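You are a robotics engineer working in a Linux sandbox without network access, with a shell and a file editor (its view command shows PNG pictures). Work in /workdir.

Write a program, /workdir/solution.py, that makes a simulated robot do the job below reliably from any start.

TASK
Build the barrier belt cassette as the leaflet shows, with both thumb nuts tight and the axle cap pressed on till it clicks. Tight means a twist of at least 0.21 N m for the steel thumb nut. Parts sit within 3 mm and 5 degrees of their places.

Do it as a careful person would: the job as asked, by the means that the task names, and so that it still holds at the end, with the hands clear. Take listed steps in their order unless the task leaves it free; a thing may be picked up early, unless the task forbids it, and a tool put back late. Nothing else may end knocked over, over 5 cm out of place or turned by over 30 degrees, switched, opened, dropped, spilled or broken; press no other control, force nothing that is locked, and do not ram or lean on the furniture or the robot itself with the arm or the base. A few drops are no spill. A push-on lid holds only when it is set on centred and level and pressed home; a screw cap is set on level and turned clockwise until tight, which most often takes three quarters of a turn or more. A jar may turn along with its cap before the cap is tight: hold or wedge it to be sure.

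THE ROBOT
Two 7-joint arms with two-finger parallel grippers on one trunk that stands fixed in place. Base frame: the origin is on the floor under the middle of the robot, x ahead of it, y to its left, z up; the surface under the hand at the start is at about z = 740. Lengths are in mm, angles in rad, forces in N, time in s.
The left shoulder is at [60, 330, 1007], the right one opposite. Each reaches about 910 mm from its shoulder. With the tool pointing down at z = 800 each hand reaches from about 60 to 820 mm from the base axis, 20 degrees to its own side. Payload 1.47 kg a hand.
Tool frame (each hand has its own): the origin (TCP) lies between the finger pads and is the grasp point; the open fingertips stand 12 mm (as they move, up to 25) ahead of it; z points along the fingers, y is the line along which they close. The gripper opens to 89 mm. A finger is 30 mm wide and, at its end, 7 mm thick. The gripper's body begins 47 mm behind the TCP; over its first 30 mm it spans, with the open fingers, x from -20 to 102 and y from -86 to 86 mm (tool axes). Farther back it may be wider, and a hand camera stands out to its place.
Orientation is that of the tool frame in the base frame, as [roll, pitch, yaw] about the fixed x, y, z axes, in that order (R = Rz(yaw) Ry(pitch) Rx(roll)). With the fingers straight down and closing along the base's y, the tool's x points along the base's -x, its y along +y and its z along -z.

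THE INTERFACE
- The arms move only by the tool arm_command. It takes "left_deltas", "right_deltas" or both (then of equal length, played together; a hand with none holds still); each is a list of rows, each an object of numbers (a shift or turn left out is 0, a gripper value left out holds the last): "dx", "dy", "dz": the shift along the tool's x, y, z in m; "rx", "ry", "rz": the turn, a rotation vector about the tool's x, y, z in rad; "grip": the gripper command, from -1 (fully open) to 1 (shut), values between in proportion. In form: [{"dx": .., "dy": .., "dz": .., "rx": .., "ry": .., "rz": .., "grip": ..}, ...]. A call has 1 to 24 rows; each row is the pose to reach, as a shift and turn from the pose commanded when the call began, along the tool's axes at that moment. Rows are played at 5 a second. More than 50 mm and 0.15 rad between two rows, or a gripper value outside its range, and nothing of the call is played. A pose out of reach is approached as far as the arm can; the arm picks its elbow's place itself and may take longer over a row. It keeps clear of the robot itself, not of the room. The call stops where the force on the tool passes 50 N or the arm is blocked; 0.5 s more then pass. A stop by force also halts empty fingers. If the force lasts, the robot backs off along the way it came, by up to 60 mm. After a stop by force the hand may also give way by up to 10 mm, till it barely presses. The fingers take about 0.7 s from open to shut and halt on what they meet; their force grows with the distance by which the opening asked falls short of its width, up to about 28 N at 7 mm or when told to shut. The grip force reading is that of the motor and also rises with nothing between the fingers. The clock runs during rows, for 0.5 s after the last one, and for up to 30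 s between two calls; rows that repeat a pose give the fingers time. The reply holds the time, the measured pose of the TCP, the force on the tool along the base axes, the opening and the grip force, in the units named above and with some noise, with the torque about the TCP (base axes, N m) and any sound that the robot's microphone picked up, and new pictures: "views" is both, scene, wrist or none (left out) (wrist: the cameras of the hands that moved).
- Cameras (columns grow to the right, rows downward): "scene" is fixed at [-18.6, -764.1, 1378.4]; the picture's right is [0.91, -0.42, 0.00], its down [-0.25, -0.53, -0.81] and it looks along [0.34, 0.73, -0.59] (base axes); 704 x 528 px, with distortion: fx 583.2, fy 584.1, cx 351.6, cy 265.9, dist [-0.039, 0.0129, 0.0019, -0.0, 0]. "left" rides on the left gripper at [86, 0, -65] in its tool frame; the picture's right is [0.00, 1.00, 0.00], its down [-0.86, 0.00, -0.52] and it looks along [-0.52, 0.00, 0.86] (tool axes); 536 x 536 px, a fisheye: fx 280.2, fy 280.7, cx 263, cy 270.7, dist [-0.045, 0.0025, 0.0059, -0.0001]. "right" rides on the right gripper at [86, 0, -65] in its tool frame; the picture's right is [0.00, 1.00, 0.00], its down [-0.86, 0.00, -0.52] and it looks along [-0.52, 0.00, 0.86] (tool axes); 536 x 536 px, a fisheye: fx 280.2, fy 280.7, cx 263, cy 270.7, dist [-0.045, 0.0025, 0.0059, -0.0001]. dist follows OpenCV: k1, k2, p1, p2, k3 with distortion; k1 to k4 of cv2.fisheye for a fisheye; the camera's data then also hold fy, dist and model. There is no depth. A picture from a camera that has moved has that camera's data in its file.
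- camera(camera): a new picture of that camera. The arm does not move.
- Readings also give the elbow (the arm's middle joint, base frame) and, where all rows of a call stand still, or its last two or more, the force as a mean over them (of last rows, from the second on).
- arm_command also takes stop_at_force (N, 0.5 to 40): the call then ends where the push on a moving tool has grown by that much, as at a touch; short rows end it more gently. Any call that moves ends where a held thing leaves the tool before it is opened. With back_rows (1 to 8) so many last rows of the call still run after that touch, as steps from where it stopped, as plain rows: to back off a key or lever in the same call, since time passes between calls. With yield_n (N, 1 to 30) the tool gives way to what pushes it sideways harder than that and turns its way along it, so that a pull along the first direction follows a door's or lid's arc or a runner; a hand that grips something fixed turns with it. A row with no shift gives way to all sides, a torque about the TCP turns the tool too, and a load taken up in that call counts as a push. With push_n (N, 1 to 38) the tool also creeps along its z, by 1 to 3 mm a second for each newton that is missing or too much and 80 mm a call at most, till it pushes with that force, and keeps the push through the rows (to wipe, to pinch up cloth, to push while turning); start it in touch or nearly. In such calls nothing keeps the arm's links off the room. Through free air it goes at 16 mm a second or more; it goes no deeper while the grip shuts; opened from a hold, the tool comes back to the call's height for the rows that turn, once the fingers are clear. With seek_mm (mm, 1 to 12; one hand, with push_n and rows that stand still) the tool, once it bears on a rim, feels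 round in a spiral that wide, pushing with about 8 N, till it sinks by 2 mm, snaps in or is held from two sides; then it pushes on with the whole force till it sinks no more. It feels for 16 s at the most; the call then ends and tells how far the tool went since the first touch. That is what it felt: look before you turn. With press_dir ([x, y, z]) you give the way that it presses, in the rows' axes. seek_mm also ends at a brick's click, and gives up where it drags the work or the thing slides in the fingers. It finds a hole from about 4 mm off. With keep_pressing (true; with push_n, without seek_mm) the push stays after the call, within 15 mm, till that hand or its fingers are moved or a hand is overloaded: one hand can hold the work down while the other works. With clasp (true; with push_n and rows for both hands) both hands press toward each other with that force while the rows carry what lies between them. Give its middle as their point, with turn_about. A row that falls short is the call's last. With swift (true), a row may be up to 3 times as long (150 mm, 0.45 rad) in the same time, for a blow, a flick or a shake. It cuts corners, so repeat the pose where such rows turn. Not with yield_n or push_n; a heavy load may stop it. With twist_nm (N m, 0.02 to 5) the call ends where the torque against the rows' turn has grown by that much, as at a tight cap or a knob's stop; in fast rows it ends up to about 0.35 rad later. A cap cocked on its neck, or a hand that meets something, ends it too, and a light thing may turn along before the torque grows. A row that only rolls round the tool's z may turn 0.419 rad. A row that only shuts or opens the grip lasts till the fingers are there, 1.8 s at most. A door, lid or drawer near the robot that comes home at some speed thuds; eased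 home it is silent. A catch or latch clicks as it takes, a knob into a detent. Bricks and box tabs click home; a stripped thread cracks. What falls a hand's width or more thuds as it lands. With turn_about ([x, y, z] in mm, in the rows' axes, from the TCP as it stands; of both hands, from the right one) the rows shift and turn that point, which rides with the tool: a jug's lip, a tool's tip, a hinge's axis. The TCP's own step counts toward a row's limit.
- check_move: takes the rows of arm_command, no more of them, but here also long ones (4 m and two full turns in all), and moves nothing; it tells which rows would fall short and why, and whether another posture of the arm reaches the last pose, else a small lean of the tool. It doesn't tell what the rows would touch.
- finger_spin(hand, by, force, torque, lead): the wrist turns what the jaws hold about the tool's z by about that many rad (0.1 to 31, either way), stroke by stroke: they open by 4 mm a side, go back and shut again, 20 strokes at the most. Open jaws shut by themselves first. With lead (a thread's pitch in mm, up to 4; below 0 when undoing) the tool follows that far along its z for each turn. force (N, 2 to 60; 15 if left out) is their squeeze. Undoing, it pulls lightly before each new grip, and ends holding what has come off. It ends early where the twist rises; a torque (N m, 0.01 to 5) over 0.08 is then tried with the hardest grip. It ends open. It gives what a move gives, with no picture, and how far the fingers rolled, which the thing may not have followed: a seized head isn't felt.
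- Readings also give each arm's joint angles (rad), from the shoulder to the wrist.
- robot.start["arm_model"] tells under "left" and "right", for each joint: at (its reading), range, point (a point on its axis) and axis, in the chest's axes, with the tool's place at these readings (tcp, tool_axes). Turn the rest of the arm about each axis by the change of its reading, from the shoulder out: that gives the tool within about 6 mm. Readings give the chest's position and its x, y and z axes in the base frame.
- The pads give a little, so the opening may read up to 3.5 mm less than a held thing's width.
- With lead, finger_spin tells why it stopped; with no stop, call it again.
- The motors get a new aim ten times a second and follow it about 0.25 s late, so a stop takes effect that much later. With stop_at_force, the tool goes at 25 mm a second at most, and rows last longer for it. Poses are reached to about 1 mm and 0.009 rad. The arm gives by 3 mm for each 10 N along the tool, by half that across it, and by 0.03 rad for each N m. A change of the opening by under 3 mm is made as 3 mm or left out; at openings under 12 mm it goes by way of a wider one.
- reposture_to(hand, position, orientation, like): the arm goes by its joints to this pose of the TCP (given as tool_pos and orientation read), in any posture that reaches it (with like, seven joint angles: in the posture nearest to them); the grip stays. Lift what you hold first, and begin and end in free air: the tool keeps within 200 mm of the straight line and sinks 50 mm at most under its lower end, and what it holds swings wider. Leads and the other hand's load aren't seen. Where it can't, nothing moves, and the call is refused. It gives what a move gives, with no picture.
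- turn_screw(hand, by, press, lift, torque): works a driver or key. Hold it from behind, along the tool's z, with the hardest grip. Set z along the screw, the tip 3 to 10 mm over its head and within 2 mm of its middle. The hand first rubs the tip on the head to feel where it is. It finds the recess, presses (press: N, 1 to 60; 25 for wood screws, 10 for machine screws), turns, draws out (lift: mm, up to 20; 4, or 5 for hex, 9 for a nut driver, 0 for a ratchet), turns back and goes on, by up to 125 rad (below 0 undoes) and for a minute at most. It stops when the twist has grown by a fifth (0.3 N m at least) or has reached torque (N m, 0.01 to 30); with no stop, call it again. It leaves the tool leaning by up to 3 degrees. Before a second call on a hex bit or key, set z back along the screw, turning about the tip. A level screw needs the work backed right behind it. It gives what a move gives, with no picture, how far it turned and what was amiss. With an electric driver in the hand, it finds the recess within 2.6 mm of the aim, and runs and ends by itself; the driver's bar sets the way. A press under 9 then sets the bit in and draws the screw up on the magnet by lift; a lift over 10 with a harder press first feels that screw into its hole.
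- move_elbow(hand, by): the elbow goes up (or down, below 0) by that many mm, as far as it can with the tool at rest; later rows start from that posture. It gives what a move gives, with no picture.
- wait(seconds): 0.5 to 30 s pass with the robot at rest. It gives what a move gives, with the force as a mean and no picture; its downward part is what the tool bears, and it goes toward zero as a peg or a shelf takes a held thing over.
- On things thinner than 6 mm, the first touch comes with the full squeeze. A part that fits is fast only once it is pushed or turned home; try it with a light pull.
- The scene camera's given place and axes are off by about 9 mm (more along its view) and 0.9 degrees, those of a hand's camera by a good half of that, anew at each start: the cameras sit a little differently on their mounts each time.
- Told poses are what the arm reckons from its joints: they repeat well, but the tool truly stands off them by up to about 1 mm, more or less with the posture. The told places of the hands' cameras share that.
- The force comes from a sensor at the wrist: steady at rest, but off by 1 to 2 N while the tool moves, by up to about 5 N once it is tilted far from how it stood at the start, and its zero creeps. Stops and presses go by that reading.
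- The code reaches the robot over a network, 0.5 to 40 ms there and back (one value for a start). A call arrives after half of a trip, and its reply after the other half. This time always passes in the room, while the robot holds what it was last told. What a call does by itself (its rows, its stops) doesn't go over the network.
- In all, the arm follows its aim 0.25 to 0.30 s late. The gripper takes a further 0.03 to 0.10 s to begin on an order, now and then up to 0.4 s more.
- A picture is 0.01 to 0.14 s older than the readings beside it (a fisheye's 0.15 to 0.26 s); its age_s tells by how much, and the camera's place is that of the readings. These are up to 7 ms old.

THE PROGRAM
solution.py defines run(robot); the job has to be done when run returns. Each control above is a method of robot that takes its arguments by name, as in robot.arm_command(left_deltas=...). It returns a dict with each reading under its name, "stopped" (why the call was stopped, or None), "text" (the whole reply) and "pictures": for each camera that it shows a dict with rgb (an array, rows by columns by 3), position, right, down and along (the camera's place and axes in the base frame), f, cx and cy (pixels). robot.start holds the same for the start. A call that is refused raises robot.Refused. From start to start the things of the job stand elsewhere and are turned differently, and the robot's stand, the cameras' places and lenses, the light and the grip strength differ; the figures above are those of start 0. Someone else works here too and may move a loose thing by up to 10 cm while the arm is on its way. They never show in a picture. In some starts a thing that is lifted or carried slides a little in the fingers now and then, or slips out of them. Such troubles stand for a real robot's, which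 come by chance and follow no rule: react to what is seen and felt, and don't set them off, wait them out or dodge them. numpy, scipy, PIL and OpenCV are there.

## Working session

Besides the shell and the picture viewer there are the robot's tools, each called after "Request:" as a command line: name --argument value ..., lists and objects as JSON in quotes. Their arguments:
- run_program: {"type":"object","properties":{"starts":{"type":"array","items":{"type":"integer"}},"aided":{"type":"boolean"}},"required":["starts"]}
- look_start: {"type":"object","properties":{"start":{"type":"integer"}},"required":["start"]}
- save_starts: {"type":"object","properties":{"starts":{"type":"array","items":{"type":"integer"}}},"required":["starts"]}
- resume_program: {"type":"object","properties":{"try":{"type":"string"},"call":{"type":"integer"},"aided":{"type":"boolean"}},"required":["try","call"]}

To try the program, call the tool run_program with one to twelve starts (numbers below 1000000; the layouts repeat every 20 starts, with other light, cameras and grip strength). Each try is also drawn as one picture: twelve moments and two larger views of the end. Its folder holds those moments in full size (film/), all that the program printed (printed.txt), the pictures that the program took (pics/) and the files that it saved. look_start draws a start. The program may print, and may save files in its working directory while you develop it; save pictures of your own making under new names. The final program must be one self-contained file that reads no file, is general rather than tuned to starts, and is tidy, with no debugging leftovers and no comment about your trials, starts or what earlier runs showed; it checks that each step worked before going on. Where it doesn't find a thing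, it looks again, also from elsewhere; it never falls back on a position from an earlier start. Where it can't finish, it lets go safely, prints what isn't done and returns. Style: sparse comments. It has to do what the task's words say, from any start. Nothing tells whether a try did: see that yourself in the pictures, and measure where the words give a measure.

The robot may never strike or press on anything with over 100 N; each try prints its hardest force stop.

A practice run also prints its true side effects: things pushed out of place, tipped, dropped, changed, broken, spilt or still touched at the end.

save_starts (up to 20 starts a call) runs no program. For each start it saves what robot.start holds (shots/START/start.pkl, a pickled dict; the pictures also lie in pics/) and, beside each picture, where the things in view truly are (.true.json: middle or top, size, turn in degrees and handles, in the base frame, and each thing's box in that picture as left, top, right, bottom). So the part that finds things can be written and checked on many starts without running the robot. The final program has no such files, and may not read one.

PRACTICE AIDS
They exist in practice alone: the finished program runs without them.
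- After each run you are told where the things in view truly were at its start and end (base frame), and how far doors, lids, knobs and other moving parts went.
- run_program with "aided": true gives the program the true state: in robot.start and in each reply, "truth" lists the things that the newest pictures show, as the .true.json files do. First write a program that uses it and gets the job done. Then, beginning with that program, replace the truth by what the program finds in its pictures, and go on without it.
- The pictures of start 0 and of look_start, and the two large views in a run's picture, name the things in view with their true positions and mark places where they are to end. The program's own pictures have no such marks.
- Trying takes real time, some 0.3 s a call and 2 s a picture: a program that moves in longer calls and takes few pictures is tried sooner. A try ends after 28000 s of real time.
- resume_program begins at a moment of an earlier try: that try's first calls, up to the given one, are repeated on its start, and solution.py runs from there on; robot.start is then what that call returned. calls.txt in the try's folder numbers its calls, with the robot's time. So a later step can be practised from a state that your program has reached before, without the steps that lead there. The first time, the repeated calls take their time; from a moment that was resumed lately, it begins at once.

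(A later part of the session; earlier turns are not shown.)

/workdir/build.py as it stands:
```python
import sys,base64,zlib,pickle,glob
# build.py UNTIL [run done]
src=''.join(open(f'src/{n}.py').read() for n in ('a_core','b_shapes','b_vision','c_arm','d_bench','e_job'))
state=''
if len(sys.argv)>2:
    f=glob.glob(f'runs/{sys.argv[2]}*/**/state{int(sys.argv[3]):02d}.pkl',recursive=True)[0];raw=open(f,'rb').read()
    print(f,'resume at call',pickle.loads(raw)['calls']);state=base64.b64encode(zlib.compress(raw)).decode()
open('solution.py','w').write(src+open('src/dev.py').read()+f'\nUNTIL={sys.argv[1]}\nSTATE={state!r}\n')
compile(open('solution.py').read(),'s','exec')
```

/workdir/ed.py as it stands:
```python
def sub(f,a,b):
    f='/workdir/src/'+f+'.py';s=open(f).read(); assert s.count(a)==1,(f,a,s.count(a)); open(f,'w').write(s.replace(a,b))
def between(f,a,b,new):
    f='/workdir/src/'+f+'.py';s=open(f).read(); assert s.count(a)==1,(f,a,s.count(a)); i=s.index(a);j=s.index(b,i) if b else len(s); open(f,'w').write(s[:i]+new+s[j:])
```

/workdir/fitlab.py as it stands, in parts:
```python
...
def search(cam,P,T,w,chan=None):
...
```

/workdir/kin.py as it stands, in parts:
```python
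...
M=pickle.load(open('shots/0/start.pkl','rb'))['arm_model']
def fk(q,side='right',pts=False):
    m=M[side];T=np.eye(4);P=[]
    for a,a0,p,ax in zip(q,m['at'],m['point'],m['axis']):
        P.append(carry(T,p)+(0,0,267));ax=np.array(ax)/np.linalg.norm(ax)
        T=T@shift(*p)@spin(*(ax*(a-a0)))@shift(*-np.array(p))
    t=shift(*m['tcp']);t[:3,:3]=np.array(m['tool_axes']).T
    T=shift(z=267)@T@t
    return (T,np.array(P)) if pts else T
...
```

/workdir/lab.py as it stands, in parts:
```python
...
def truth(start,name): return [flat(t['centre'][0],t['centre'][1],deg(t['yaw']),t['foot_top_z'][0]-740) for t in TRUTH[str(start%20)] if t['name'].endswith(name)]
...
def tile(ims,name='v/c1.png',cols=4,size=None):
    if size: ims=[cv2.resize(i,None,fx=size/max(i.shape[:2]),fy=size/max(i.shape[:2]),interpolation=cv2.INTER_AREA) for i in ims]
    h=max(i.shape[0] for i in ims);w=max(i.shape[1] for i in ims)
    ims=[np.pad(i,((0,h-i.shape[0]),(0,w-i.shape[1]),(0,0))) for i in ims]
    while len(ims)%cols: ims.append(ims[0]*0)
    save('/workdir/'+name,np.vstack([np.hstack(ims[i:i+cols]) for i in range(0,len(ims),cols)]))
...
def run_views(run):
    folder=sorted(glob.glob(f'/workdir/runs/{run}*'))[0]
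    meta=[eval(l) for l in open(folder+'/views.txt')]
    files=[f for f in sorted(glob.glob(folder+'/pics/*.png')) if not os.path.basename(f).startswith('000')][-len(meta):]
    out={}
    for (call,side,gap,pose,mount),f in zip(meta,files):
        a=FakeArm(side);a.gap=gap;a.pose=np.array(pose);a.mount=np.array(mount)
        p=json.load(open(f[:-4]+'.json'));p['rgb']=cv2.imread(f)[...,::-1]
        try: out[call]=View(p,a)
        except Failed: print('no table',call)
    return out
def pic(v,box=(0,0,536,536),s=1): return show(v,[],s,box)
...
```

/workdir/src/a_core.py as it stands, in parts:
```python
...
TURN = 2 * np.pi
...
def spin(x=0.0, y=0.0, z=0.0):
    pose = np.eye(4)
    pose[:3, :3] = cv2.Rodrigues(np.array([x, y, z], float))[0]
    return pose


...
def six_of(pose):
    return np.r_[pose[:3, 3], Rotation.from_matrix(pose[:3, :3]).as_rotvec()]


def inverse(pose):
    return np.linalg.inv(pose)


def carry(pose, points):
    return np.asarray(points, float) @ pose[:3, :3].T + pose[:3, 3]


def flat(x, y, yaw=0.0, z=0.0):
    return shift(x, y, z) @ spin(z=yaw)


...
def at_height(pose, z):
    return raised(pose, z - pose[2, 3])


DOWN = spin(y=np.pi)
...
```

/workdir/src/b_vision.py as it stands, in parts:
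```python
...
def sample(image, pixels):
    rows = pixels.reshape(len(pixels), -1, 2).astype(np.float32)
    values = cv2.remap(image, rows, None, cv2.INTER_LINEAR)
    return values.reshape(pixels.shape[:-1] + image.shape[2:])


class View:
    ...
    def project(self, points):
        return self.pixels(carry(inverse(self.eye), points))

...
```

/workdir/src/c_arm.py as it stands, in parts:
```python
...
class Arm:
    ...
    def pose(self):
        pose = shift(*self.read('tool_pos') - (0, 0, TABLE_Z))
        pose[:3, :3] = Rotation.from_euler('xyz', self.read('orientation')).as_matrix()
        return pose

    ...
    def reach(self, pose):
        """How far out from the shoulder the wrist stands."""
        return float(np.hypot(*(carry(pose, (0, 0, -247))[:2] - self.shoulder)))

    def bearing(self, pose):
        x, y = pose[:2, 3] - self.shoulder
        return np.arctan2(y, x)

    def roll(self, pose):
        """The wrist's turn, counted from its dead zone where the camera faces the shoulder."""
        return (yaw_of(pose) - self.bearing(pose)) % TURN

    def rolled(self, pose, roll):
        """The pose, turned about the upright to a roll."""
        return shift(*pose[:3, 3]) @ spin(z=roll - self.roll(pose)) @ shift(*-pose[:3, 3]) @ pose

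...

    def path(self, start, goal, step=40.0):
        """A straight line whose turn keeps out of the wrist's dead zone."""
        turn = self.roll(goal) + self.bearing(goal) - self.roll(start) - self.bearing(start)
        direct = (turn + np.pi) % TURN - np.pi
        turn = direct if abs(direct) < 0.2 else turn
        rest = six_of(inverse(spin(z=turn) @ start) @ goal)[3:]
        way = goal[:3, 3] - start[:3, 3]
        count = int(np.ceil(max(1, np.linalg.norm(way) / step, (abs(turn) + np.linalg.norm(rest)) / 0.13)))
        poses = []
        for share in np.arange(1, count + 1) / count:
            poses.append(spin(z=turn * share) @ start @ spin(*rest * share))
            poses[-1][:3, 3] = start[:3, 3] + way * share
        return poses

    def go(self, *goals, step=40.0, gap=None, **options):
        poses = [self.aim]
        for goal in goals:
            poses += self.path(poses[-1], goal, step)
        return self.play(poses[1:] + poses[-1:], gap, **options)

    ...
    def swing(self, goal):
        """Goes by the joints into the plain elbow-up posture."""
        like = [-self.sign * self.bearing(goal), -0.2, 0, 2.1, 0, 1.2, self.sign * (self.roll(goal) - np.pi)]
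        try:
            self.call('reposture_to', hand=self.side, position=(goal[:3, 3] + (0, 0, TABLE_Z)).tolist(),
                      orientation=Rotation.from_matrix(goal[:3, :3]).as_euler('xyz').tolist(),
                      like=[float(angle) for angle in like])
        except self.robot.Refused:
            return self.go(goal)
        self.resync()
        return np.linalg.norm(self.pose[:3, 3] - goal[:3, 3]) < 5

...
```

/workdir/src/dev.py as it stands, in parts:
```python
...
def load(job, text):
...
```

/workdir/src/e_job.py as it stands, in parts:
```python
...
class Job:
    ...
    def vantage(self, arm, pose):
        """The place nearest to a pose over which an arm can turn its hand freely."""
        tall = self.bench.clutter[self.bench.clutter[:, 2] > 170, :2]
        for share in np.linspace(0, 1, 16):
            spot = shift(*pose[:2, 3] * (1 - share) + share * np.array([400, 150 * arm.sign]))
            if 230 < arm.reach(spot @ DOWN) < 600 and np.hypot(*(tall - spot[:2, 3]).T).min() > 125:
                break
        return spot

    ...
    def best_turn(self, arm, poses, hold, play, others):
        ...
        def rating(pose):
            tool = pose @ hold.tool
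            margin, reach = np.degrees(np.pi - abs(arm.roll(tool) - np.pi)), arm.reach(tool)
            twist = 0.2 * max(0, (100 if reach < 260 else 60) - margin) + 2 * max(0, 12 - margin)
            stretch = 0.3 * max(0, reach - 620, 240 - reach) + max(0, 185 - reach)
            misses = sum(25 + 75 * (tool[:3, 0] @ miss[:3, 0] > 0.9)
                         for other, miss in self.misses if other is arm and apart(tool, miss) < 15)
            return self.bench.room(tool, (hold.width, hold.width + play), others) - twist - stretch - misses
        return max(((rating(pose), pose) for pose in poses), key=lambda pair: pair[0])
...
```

View /workdir/runs/020_start2/film.png

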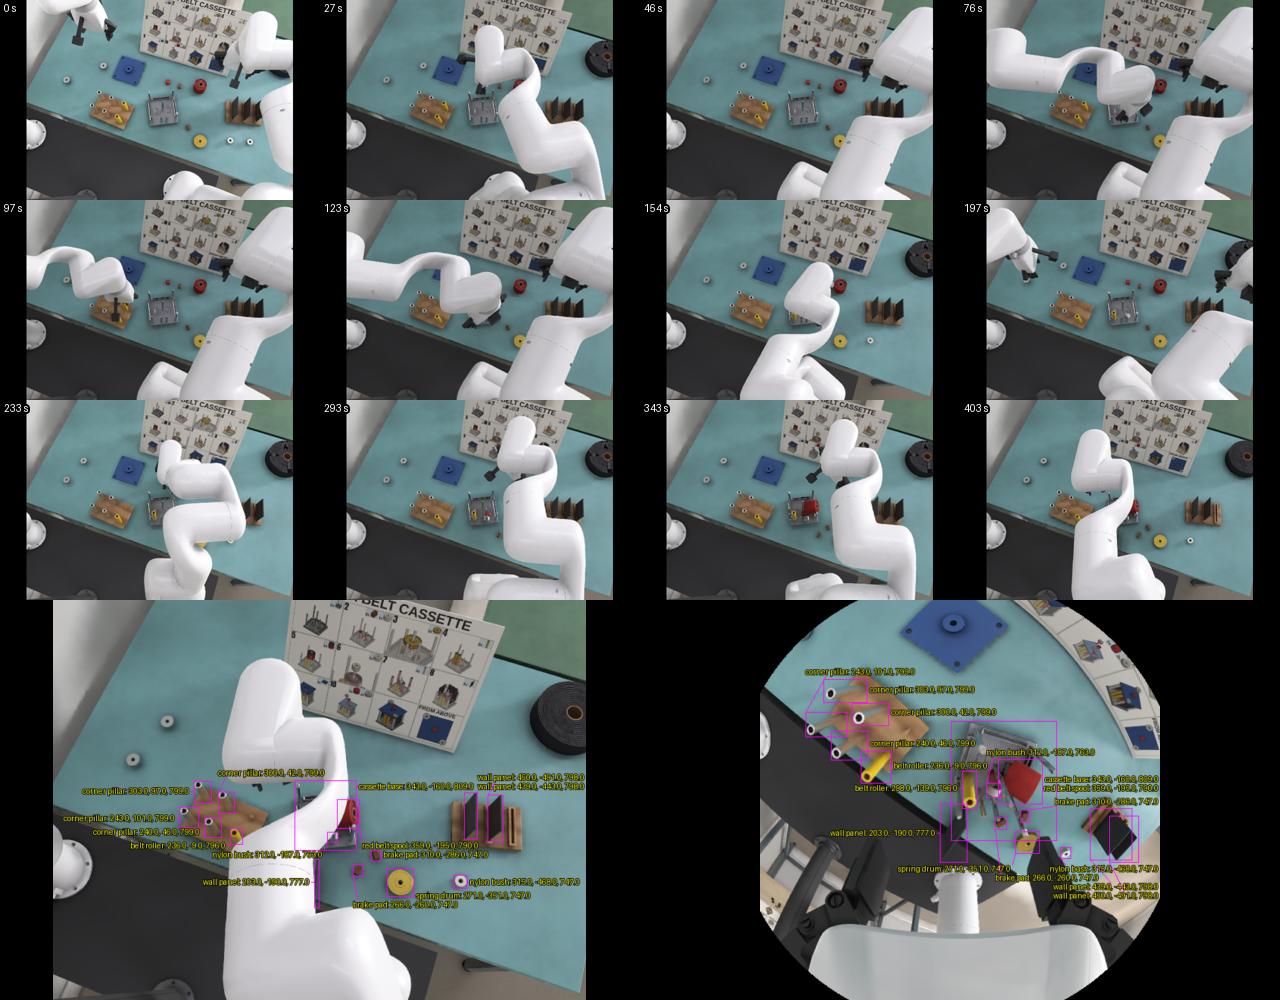

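```bash
cd /workdir && cat > t24.py <<'E'
from kin import *
import re
seen={}
for f in sorted(glob.glob('runs/01[6-9]*/state00.pkl'))+glob.glob('runs/020*/cases.pkl'):
    s=pickle.load(open(f,'rb'));s=s[0] if isinstance(s,list) else s
    st=int(re.search(r'start(\d+)',f)[1]);c=s['clutter'];c=c[c[:,2]==0]
    row=[]
    for x in (250,300,400,500,600):
        ys=c[(c[:,0]==x)&(c[:,1]>380),1];row.append(int(ys.min()) if len(ys) else 0)
    tr=os.path.dirname(f)+'/trace.txt';best=(0,0)
    for l in open(tr):
        if ' left ' in l:
            try:q=[float(a) for a in l.rsplit('[',1)[1].split(']')[0].split()]
            except: continue
            P=fk(q,'left',True)[1]
            if P[2,1]>best[1]: best=P[2]
    seen.setdefault(st%20,[]).append((st,row,s['base'][:2,3].round(),np.round(best)))
for k in sorted(seen):
    for r in seen[k][-1:]: print(k,*r)
E
python3 t24.py
```

```text
0 0 [610, 620, 620, 610, 620] [385.  30.] [-74. 453. 497.]
1 1 [620, 620, 620, 610, 610] [504.  40.] [-86. 475. 475.]
2 2 [460, 460, 460, 460, 460] [ 343. -160.] [-89. 397. 510.]
3 3 [670, 670, 670, 670, 670] [546.  36.] [-66. 372. 528.]
4 44 [620, 610, 620, 610, 610] [356.  41.] [-79. 473. 481.]
5 5 [560, 560, 560, 560, 560] [ 362. -214.] [-19. 408. 538.]
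6 6 [570, 560, 560, 560, 560] [302. -49.] [-131.  478.  433.]
7 7 [670, 660, 670, 660, 660] [400. 107.] [-29. 377. 542.]
8 8 [620, 620, 610, 610, 610] [498.  49.] [-21. 373. 545.]
9 9 [520, 520, 510, 510, 510] [ 523. -113.] [ 13. 468. 521.]
10 10 [610, 610, 610, 610, 610] [387.   0.] [-66. 371. 528.]
11 11 [560, 560, 560, 550, 560] [ 469. -107.] [-55. 427. 518.]
12 12 [570, 570, 570, 570, 560] [449. -20.] [ -8. 408. 541.]
13 13 [570, 570, 560, 570, 570] [414. -92.] [-35. 419. 530.]
14 14 [520, 520, 520, 520, 520] [323. -77.] [-66. 372. 528.]
15 15 [560, 560, 560, 560, 560] [ 484. -118.] [-50. 383. 533.]
16 16 [510, 510, 510, 510, 510] [ 381. -124.] [-66. 371. 528.]
18 18 [660, 660, 660, 660, 660] [517. -51.] [-95. 469. 473.]
19 19 [520, 510, 510, 510, 510] [453. -49.] [-31. 426. 528.]
```

```bash
cd /workdir && cat > t24.py <<'E'
from kin import *
import re,random
rows=[];big=[]
for tr in sorted(glob.glob('runs/01[89]*/trace.txt'))+glob.glob('runs/020*/trace.txt'):
    prev=None
    for l in open(tr):
        if ' left ' in l:
            try:q=np.array([float(a) for a in l.rsplit('[',1)[1].split(']')[0].split()])
            except: continue
            T,P=fk(q,'left',True);b=np.arctan2(T[1,3]-330,T[0,3]-60);r=np.hypot(T[1,3]-330,T[0,3]-60)
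            if 'reposture' in l: rows.append((round(b,2),round(r),round(T[2,3]),q,P[2].round()))
            if P[2,1]>440 and (prev is None or prev<=440): big.append((tr[5:16],l[:22],T[:3,3].round(),q,P[2].round()))
            prev=P[2,1]
random.seed(1)
for r in sorted(random.sample(rows,30),key=lambda r:r[0]): print(*r)
for r in big[:16]: print(*r)
print(M['left']['range'],M['left']['axis'])
E
python3 t24.py
```

```text
-1.17 506 212 [ 0.89  0.04  0.32  2.08 -0.15  0.89  1.01] [ 67. 321. 560.]
-1.17 506 212 [ 0.93  0.04  0.28  2.08 -0.16  0.89  1.01] [ 67. 321. 560.]
-0.96 360 209 [ 1.24 -0.52 -0.26  2.62 -0.2   0.84 -0.  ] [ 13. 468. 521.]
-0.83 452 209 [ 0.64 -0.04  0.19  2.14  0.01  1.04 -2.05] [ 51. 337. 560.]
-0.66 517 312 [ 0.73  0.13 -0.08  1.64  0.01  1.37  2.21] [ 88. 305. 558.]
-0.66 518 309 [ 0.71  0.13 -0.06  1.65  0.01  1.36  2.22] [ 89. 305. 558.]
-0.66 518 309 [ 0.72  0.13 -0.07  1.65  0.01  1.36  2.22] [ 89. 305. 558.]
-0.6 409 209 [ 0.56 -0.18  0.04  2.29  0.01  1.03 -2.03] [ 16. 358. 555.]
-0.54 483 206 [ 0.53  0.07  0.01  2.02 -0.    1.06 -2.08] [ 78. 320. 559.]
-0.54 530 214 [ 0.51  0.21  0.03  1.82 -0.01  1.11 -1.55] [113. 300. 554.]
-0.46 403 209 [ 0.46 -0.2  -0.    2.31 -0.    1.03 -1.9 ] [  8. 356. 554.]
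-0.43 359 208 [ 0.73 -0.36 -0.28  2.44 -0.11  1.06 -1.84] [-17. 399. 541.]
-0.41 284 211 [ 0.7  -0.67 -0.26  2.65 -0.17  1.15 -1.79] [-79. 447. 497.]
-0.36 342 310 [ 0.32 -0.47  0.03  2.25  0.01  1.36  1.9 ] [-66. 372. 528.]
-0.35 342 310 [ 0.32 -0.47  0.02  2.25  0.01  1.36  1.91] [-66. 372. 528.]
-0.23 515 310 [ 0.25  0.12 -0.02  1.66  0.01  1.36  1.8 ] [ 94. 321. 558.]
-0.23 515 310 [ 0.25  0.12 -0.03  1.66  0.01  1.36  1.79] [ 94. 321. 558.]
-0.23 515 310 [ 0.26  0.12 -0.03  1.66  0.    1.36  1.8 ] [ 94. 321. 558.]
-0.23 512 305 [ 0.25  0.12 -0.02  1.67  0.01  1.36  1.79] [ 94. 321. 558.]
-0.22 515 310 [ 0.25  0.12 -0.03  1.66  0.    1.36  1.8 ] [ 94. 321. 558.]
-0.2 327 210 [ 0.59 -0.51 -0.35  2.54 -0.19  1.09 -1.73] [-59. 410. 523.]
-0.07 255 209 [ 0.34 -0.8  -0.24  2.73 -0.18  1.2  -1.07] [-138.  400.  471.]
0.15 334 402 [-0.14 -0.45 -0.01  1.97 -0.    1.62 -0.15] [-66. 312. 531.]
0.15 334 402 [-0.14 -0.46 -0.01  1.98 -0.    1.61 -0.14] [-69. 312. 530.]
0.36 353 399 [-0.34 -0.39 -0.01  1.93 -0.01  1.6  -0.35] [-45. 293. 538.]
0.37 353 403 [-0.35 -0.39 -0.01  1.92 -0.01  1.61 -0.36] [-45. 292. 538.]
0.49 374 403 [-0.46 -0.33 -0.03  1.87 -0.    1.59 -0.48] [-25. 288. 544.]
0.49 374 403 [-0.46 -0.33 -0.02  1.87 -0.01  1.59 -0.48] [-25. 288. 544.]
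0.54 385 397 [-0.51 -0.28 -0.02  1.84 -0.01  1.59 -0.54] [-11. 290. 549.]
0.55 385 397 [-0.52 -0.28 -0.02  1.84 -0.01  1.59 -0.54] [-10. 290. 549.]
019_start18 190 left arm_command t [326. 203. 255.] [ 0.68 -0.65 -0.19  2.52 -0.12  1.26 -1.79] [-78. 442. 500.]
019_start18 333 left reposture_to  [320. 259. 210.] [ 0.73 -0.78 -0.4   2.69 -0.3   1.2  -1.81] [-94. 467. 475.]
019_start18 342 left arm_command t [318. 259. 131.] [ 0.71 -0.65 -0.47  2.85 -0.35  0.92 -1.81] [-74. 446. 500.]
019_start24 179 left arm_command t [321. 160. 255.] [ 0.76 -0.58 -0.15  2.48 -0.09  1.23 -1.96] [-56. 441. 512.]
019_start24 194 left reposture_to  [263. 158. 211.] [ 0.81 -0.73 -0.09  2.7  -0.07  1.17 -1.86] [-75. 472. 485.]
019_start24 203 left arm_command t [264. 157. 133.] [ 0.8  -0.61 -0.1   2.87 -0.08  0.87 -1.85] [-57. 450. 507.]
019_start24 269 left reposture_to  [321. 217. 211.] [ 0.7  -0.67 -0.26  2.65 -0.17  1.15 -1.79] [-79. 447. 497.]
019_start24 279 left arm_command t [321. 215. 255.] [ 0.7  -0.69 -0.23  2.54 -0.15  1.28 -1.79] [-83. 450. 493.]
019_start24 294 left reposture_to  [318. 271. 207.] [ 0.63 -0.77 -0.35  2.7  -0.26  1.2  -1.63] [-105.  450.  477.]
019_start24 304 left arm_command t [317. 268. 253.] [ 0.65 -0.79 -0.32  2.58 -0.23  1.34 -1.62] [-106.  456.  473.]
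019_start24 319 left reposture_to  [262. 213. 212.] [ 0.51 -0.89  0.01  2.78  0.01  1.24  0.25] [-139.  441.  451.]
019_start24 329 left arm_command t [261. 213. 254.] [ 0.51 -0.89  0.01  2.66  0.01  1.37  0.25] [-139.  441.  451.]
019_start44 195 left reposture_to  [265. 158. 209.] [ 0.81 -0.72 -0.1   2.7  -0.07  1.16 -1.85] [-73. 470. 487.]
019_start44 204 left arm_command t [264. 159. 130.] [ 0.81 -0.6  -0.12  2.87 -0.09  0.87 -1.85] [-54. 450. 509.]
019_start44 272 left reposture_to  [320. 268. 211.] [ 0.64 -0.77 -0.35  2.69 -0.26  1.2  -1.62] [-104.  452.  477.]
019_start44 282 left arm_command t [319. 266. 255.] [ 0.64 -0.79 -0.31  2.58 -0.22  1.33 -1.63] [-107.  454.  473.]
[[-3.05433, 3.05433], [-2.02458, 2.05949], [-3.05433, 3.05433], [-0.05236, 3.15905], [-3.05433, 3.05433], [-1.65806, 3.10669], [-3.05433, 3.05433]] [[0.0, 0.0, -1.0], [-0.941, -0.3385, 0.0], [-0.3004, 0.8351, -0.4608], [-0.6136, 0.2007, 0.7637], [-0.6221, -0.7185, -0.311], [-0.7558, 0.6548, -0.0012], [-0.0006, 0.0012, 1.0]]
```

```bash
cd /workdir && cat > cases.py <<'E'
from lab import *
NAMES={'brake pad':'pad','nylon bush':'bush','spring drum':'drum','belt roller':'roller','red belt spool':'spool','corner pillar':'pillar','wall panel':'panel'}
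def kind_of(n):
    for k in ('pad','bush','drum','roller','spool','pillar','panel','lid','nut','cap','base'):
        if k in n: return k
def load_cases(run):
    d=glob.glob('/workdir/runs/'+run)[0];cs=pickle.load(open(d+'/cases.pkl','rb'));tr=[eval(l) for l in open(d+'/truth.txt')]
    for c in cs:
        a,b=c['calls'];c['run']=run;T={}
        for call,ts in tr:
            if a<call<=b:
                for t in ts: T[(t['name'],tuple(np.round(np.array(t['centre'][:2])/8)))]=t
        c['truth']=list(T.values())
        mine=[t for t in c['truth'] if kind_of(t['name'])==c['kind'] and not any(k==c['kind'] and np.hypot(*(p[:2,3]-t['centre'][:2]))<10 and t['tilt']<5 for k,p in c['things'])]
        c['lost']=mine[-1] if mine else None
    return cs
RUNS=[os.path.basename(d) for d in sorted(glob.glob('/workdir/runs/020*'))]
if __name__=='__main__':
    print(set(t['name'] for c in load_cases(RUNS[0]) for t in c['truth']), load_cases(RUNS[0])[0]['truth'][0])
    rows=[]
    for r in RUNS:
        for i,c in enumerate(load_cases(r)):
            t=c['lost'];loc=lambda p:carry(inverse(c['base']),[p[0],p[1],0])[:2].round()
            rows.append((c['kind'],r[9:],i,'from',loc(c['spot'][:2,3]),*(('to',loc(t['centre']),'d',round(np.hypot(*(c['spot'][:2,3]-t['centre'][:2]))),'z',np.array(t['foot_top_z'])-740,'tilt',t['tilt']) if t else ('?',))))
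    for r in sorted(rows,key=lambda r:r[0]): print(*r)
E
python3 cases.py
```

```text
{'nylon bush', 'belt roller', 'cassette lid', 'corner pillar', 'red belt spool', 'brake pad', 'cassette base', 'wall panel', 'spring drum'} {'name': 'cassette base', 'centre': [385.0, 31.0, 809.0], 'size': [120.0, 120.0, 138.0], 'yaw': 91.0, 'tilt': 0, 'foot_top_z': [740.0, 878.0]}
bush 0 6 from [  3. -13.] to [ -44. -108.] d 106 z [ 0. 14.] tilt 180
bush 1 4 from [19. 83.] ?
bush 13 1 from [-11. -16.] to [ 37. -36.] d 51 z [12. 26.] tilt 0
bush 15 1 from [-34.  12.] ?
bush 2 1 from [ 34. -18.] to [ 17. -28.] d 19 z [ 8. 38.] tilt 90
bush 5 6 from [213.  87.] to [-271. -124.] d 528 z [-740. -726.] tilt 0
bush 6 3 from [-154.  -76.] to [-156.  -66.] d 10 z [ 0. 14.] tilt 0
bush 8 2 from [ -71. -102.] to [-34. -97.] d 37 z [ 0. 14.] tilt 0
cap 0 2 from [-163.   18.] ?
cap 13 0 from [-319.  189.] ?
cap 2 2 from [13. 39.] ?
cap 5 1 from [-12.  -3.] ?
cap 6 4 from [-292.  256.] ?
cap 8 6 from [-252.   80.] ?
nut 0 5 from [205. -85.] ?
nut 1 1 from [254. -37.] ?
nut 15 5 from [ 67. -50.] ?
nut 5 7 from [ 72. -45.] ?
nut 6 1 from [  31. -216.] ?
nut 8 1 from [140.   9.] ?
pad 0 4 from [-118.   26.] to [-83.  48.] d 41 z [ 0. 13.] tilt 0
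pad 1 0 from [25. 21.] to [24. 30.] d 10 z [12. 32.] tilt 90
pad 13 2 from [-23.  74.] to [-410.  332.] d 465 z [-740. -728.] tilt 90
pad 15 0 from [-103.   73.] ?
pad 2 3 from [48. 34.] to [  55. -114.] d 148 z [ 0. 13.] tilt 180
pad 5 3 from [-144.   12.] to [-127.   94.] d 83 z [ 0. 13.] tilt 0
pad 6 6 from [-93.  89.] to [-104.  147.] d 60 z [ 0. 12.] tilt 90
panel 0 3 from [-152.  -14.] to [-231. -155.] d 162 z [ 0. 20.] tilt 90
panel 1 3 from [56. 71.] to [217.  13.] d 171 z [0. 4.] tilt 90
panel 13 3 from [-221.   19.] to [-272.  -96.] d 126 z [ 0. 74.] tilt 90
panel 15 3 from [-168.  -67.] ?
panel 2 5 from [-8. -7.] to [ -36. -139.] d 135 z [ 0. 74.] tilt 90
panel 5 0 from [ -69. -162.] to [ -67. -162.] d 1 z [ 12. 104.] tilt 0
panel 6 5 from [-94.  99.] to [77. 94.] d 172 z [ 0. 16.] tilt 90
panel 8 5 from [-79. -10.] to [ -21. -151.] d 153 z [ 0. 23.] tilt 97
pillar 0 1 from [252.  33.] to [282. -35.] d 75 z [-2. 17.] tilt 90
pillar 1 6 from [  83. -106.] ?
pillar 13 4 from [70. 30.] to [109. -59.] d 98 z [-2. 17.] tilt 90
pillar 15 4 from [328.  60.] ?
pillar 5 2 from [478. -12.] to [504. -67.] d 61 z [-3. 30.] tilt 97
pillar 6 7 from [  17. -277.] to [  16. -277.] d 1 z [ 12. 105.] tilt 0
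pillar 8 0 from [65. 50.] to [73. 48.] d 8 z [ 0. 93.] tilt 0
roller 0 0 from [150.  76.] to [151.  76.] d 1 z [ 12. 100.] tilt 0
roller 1 2 from [ 27. -62.] to [  27. -114.] d 52 z [-2. 19.] tilt 90
roller 13 5 from [ 35. -52.] to [  28. -122.] d 71 z [-3. 20.] tilt 90
roller 15 2 from [ 32. -38.] ?
roller 2 0 from [-38. -28.] to [-39. -31.] d 3 z [ 12. 100.] tilt 0
roller 5 5 from [ 45. -44.] to [30. 10.] d 57 z [11. 44.] tilt 80
roller 6 2 from [  23. -167.] to [ -52. -177.] d 76 z [ 0. 23.] tilt 86
roller 8 4 from [77. 24.] to [76. 23.] d 1 z [ 0. 88.] tilt 0
spool 0 7 from [-52.  69.] to [-62.  92.] d 25 z [-6. 62.] tilt 90
spool 1 5 from [137. -43.] ?
spool 13 6 from [-91. -58.] to [-147.  -68.] d 57 z [ 0. 50.] tilt 180
spool 15 6 from [-24. -32.] ?
spool 2 4 from [53. 26.] to [39. -2.] d 31 z [11. 89.] tilt 114
spool 5 4 from [ 97. -29.] to [ 96. -38.] d 9 z [ 0. 50.] tilt 0
spool 6 0 from [-249.   70.] to [-241.   56.] d 16 z [ 0. 50.] tilt 0
spool 8 3 from [-59. -30.] to [-303.   31.] d 252 z [-5. 61.] tilt 90
```

```bash
cd /workdir && cat > t25.py <<'E'
from cases import *
ims=[]
for r in RUNS:
    V=run_views(r+'/' if 0 else r.replace('start1','start1/') if r.endswith('start1') else r) if not r.endswith('start1') else None
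    if V is None: continue
    for i,c in enumerate(load_cases(r)):
        if c['kind'] in('nut','cap'):
            vs=[v for k,v in V.items() if c['calls'][0]<k<=c['calls'][1]]
            v=vs[1];p=v.project(np.array([[*c['spot'][:2,3],0]]))[0].clip(120,416).astype(int)
            im=pic(v,(p[0]-120,p[1]-120,p[0]+120,p[1]+120),2).copy()
            cv2.putText(im,f"{r[9:]} {i} {c['kind']}",(5,20),0,.7,(255,255,255),2);ims.append(im)
tile(ims,cols=4,size=400)
E
sed -i "s|folder=sorted(glob.glob(f'/workdir/runs/{run}\*'))\[0\]|folder=f'/workdir/runs/{run}' if os.path.isdir(f'/workdir/runs/{run}') else sorted(glob.glob(f'/workdir/runs/{run}*'))[0]|" lab.py && sed -i "s|    V=run_views.*|    V=run_views(r)|" t25.py && python3 t25.py
```

```text
(no output)
```

View /workdir/v/c1.png

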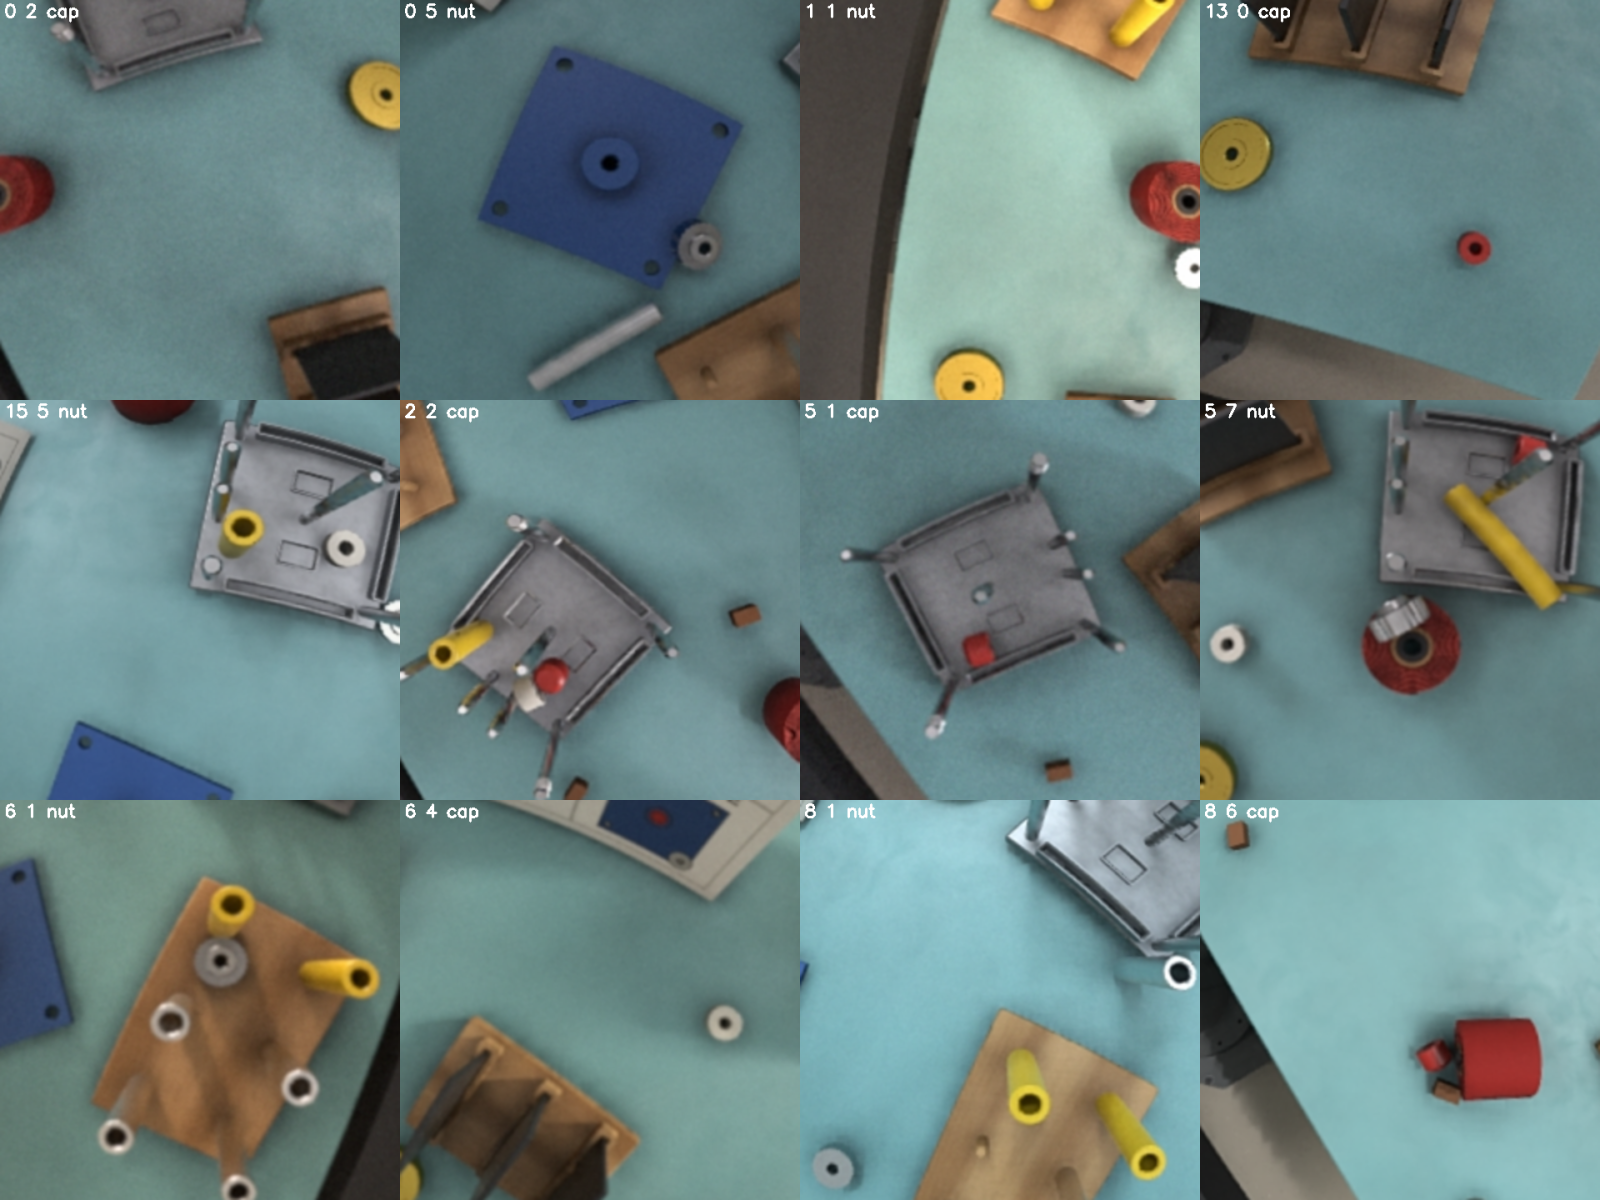

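```bash
cd /workdir && cat > t25.py <<'E'
from cases import *
def tri(vs,guess,colour):
    g=np.stack(np.meshgrid(np.arange(-60,60,3),np.arange(-60,60,3),np.arange(4,70,4),indexing='ij'),-1)+np.r_[guess,0.]
    s=ndimage.uniform_filter(np.min([sample(v.colours[colour],v.project(g)) for v in vs],0),4)
    return g[np.unravel_index(s.argmax(),s.shape)]
def ground(v,p,px,z):
    from scipy.optimize import least_squares
    return least_squares(lambda a:v.project(np.array([[*a,z]]))[0]-px,p).x
ims=[]
for r,i,off,z in (('020_start5',7,(195,218),62),('020_start6',1,(220,160),20),('020_start13',0,(274,248),10),('020_start8',6,(233,255),10)):
    V=run_views(r);c=load_cases(r)[i];vs=[v for k,v in V.items() if c['calls'][0]<k<=c['calls'][1]]
    v=vs[1];p=v.project(np.array([[*c['spot'][:2,3],0]]))[0].clip(120,416).astype(int)
    xy=ground(v,c['spot'][:2,3],p-120+np.array(off)*.6,z);print(xy)
    for v in vs:
        p=v.project(np.array([[*xy,z]]))[0].astype(int);ims.append(pic(v,(p[0]-25,p[1]-25,p[0]+25,p[1]+25),5))
tile(ims,cols=4)
E
python3 t25.py
```

```text
[ 418.73 -143.02]
[294.72 141.25]
[ 377.78 -520.27]
[ 386.11 -232.26]
```

View /workdir/v/c1.png

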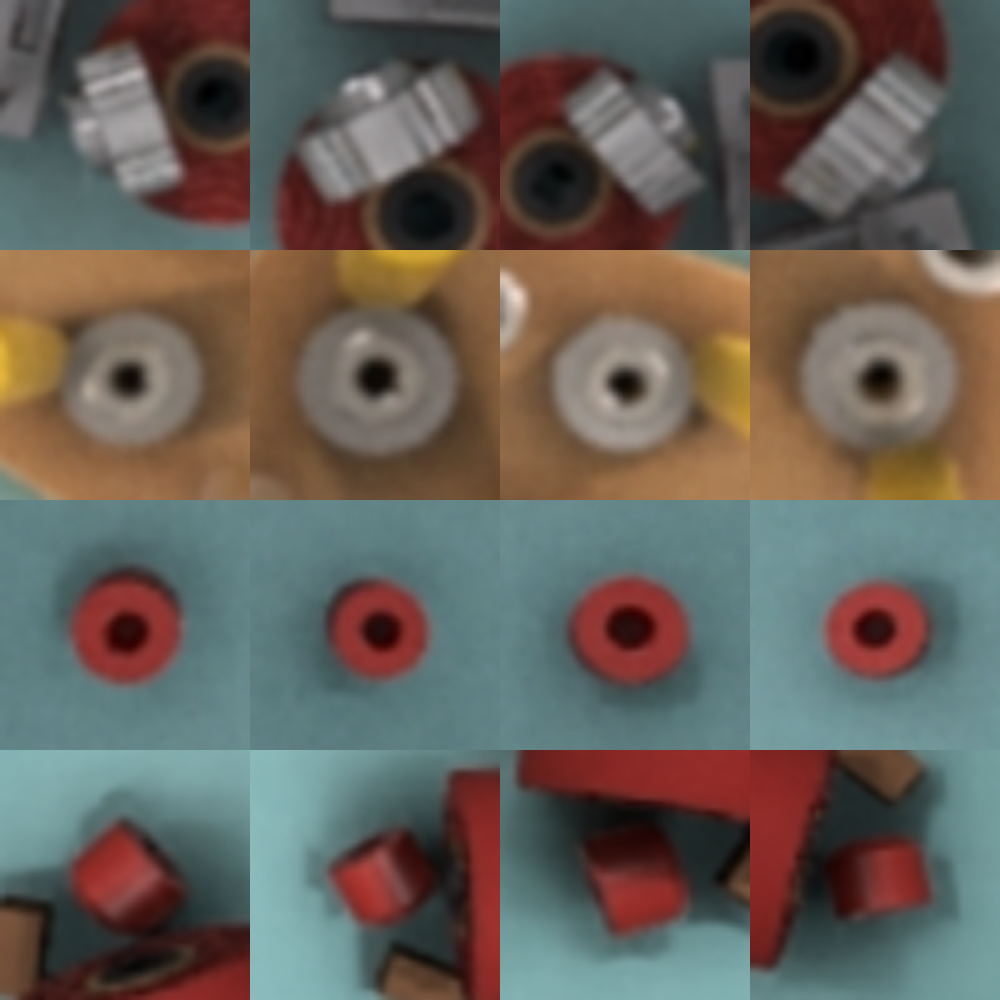

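```bash
cd /workdir && cat > p.py <<'E'
from ed import *
sub('c_arm','''    def rolled(self, pose, roll):''','''    def posture(self, pose):
        """Joint angles for an upright tool at a pose, with the elbow straight over the line to it."""
        out, up = self.reach(pose) - 76, carry(pose, (0, 0, -247))[2] - 267
        span = np.clip(np.hypot(out, up), 100, UPPER_ARM + FOREARM - 1)
        lift, bend = (np.arccos((UPPER_ARM ** 2 + a ** 2 - b ** 2) / (2 * UPPER_ARM * a))
                      for a, b in ((span, FOREARM), (FOREARM, span)))
        lean, fold = np.arctan2(out, up) - lift - 0.177, np.pi - bend + 0.399
        return [-self.sign * self.bearing(pose), lean, 0, fold, 0, np.pi - lean - fold, self.sign * (self.roll(pose) - np.pi)]

    def strain(self, pose):
        """How awkward a place is: too far, too near, or with the elbow out sideways, where there may be a wall."""
        reach, (turn, lean, *_) = self.reach(pose), self.posture(at_height(pose, 210))
        elbow = -UPPER_ARM * np.sin(lean) * np.sin(turn) * (lean < 0)
        return 0.3 * max(0, reach - 620, 240 - reach) + max(0, 185 - reach) + max(0, elbow - 45)

    def rolled(self, pose, roll):''')
sub('c_arm','''# Arms

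''','''# Arms

UPPER_ARM, FOREARM = 297.7, 351.2


''')
between('c_arm','''    def path(self''','''    def go(self''','''    def path(self, start, goal, step=40.0):
        """A line that bows away from the shoulder and whose turn keeps out of the wrist's dead zone."""
        turn = self.roll(goal) + self.bearing(goal) - self.roll(start) - self.bearing(start)
        direct = (turn + np.pi) % TURN - np.pi
        turn = direct if abs(direct) < 0.2 else turn
        rest = six_of(inverse(spin(z=turn) @ start) @ goal)[3:]
        way = goal[:3, 3] - start[:3, 3]
        radii = [np.hypot(*(pose[:2, 3] - self.shoulder)) for pose in (start, goal)]
        length = max(np.linalg.norm(way), max(radii) * abs(self.bearing(goal) - self.bearing(start)))
        count = int(np.ceil(max(1, length / step, (abs(turn) + np.linalg.norm(rest)) / 0.13)))
        poses = []
        for share in np.arange(1, count + 1) / count:
            poses.append(spin(z=turn * share) @ start @ spin(*rest * share))
            poses[-1][:3, 3] = start[:3, 3] + way * share
            out = poses[-1][:2, 3] - self.shoulder
            poses[-1][:2, 3] += out * max(0, min(450, np.interp(share, (0, 1), radii)) / np.hypot(*out) - 1)
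        return poses

''')
sub('c_arm','''        like = [-self.sign * self.bearing(goal), -0.2, 0, 2.1, 0, 1.2, self.sign * (self.roll(goal) - np.pi)]
''','')
sub('c_arm','''like=[float(angle) for angle in like])''','''like=[float(angle) for angle in self.posture(goal)])''')
sub('e_job','''            stretch = 0.3 * max(0, reach - 620, 240 - reach) + max(0, 185 - reach)
''','')
sub('e_job','''- twist - stretch - misses''','''- twist - arm.strain(tool) - misses''')
sub('e_job','''if 230 < arm.reach(spot @ DOWN) < 600 and''','''if not arm.strain(spot @ DOWN) and''')
sub('e_job','''np.array([400, 150 * arm.sign])''','''np.array([420, 150 * arm.sign])''')
E
python3 p.py && cat > t26.py <<'E'
from kin import *
a=Arm.__new__(Arm);a.sign=1;a.shoulder=np.array([60,330.])
rng=np.random.default_rng(0);worst=0
for _ in range(3000):
    p,q=[flat(rng.uniform(220,650),rng.uniform(-250,520),rng.uniform(0,6.28),rng.uniform(180,260))@DOWN for _ in range(2)]
    P=np.array([p[:3,3]]+[x[:3,3] for x in a.path(p,q)]);worst=max(worst,np.linalg.norm(np.diff(P,axis=0),axis=1).max())
print(worst)
for p in (flat(330,290,2,210)@DOWN,flat(500,-100,4,30)@DOWN):
    print(fk(a.posture(p),'left')[:3,3],six_of(inverse(p)@fk(a.posture(p),'left')),a.strain(p))
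E
python3 t26.py
```

```text
48.08328084520098
[330.   290.   210.43] [-0.   -0.   -0.43 -0.   -0.    0.  ] 0.0
[ 499.94 -100.05   30.26] [-0.07 -0.02 -0.26  0.   -0.    0.  ] 0.0
```

```bash
cd /workdir && sed -i 's/step=40.0/step=36.0/' src/c_arm.py && python3 build.py 19
```

```text
(no output)
```

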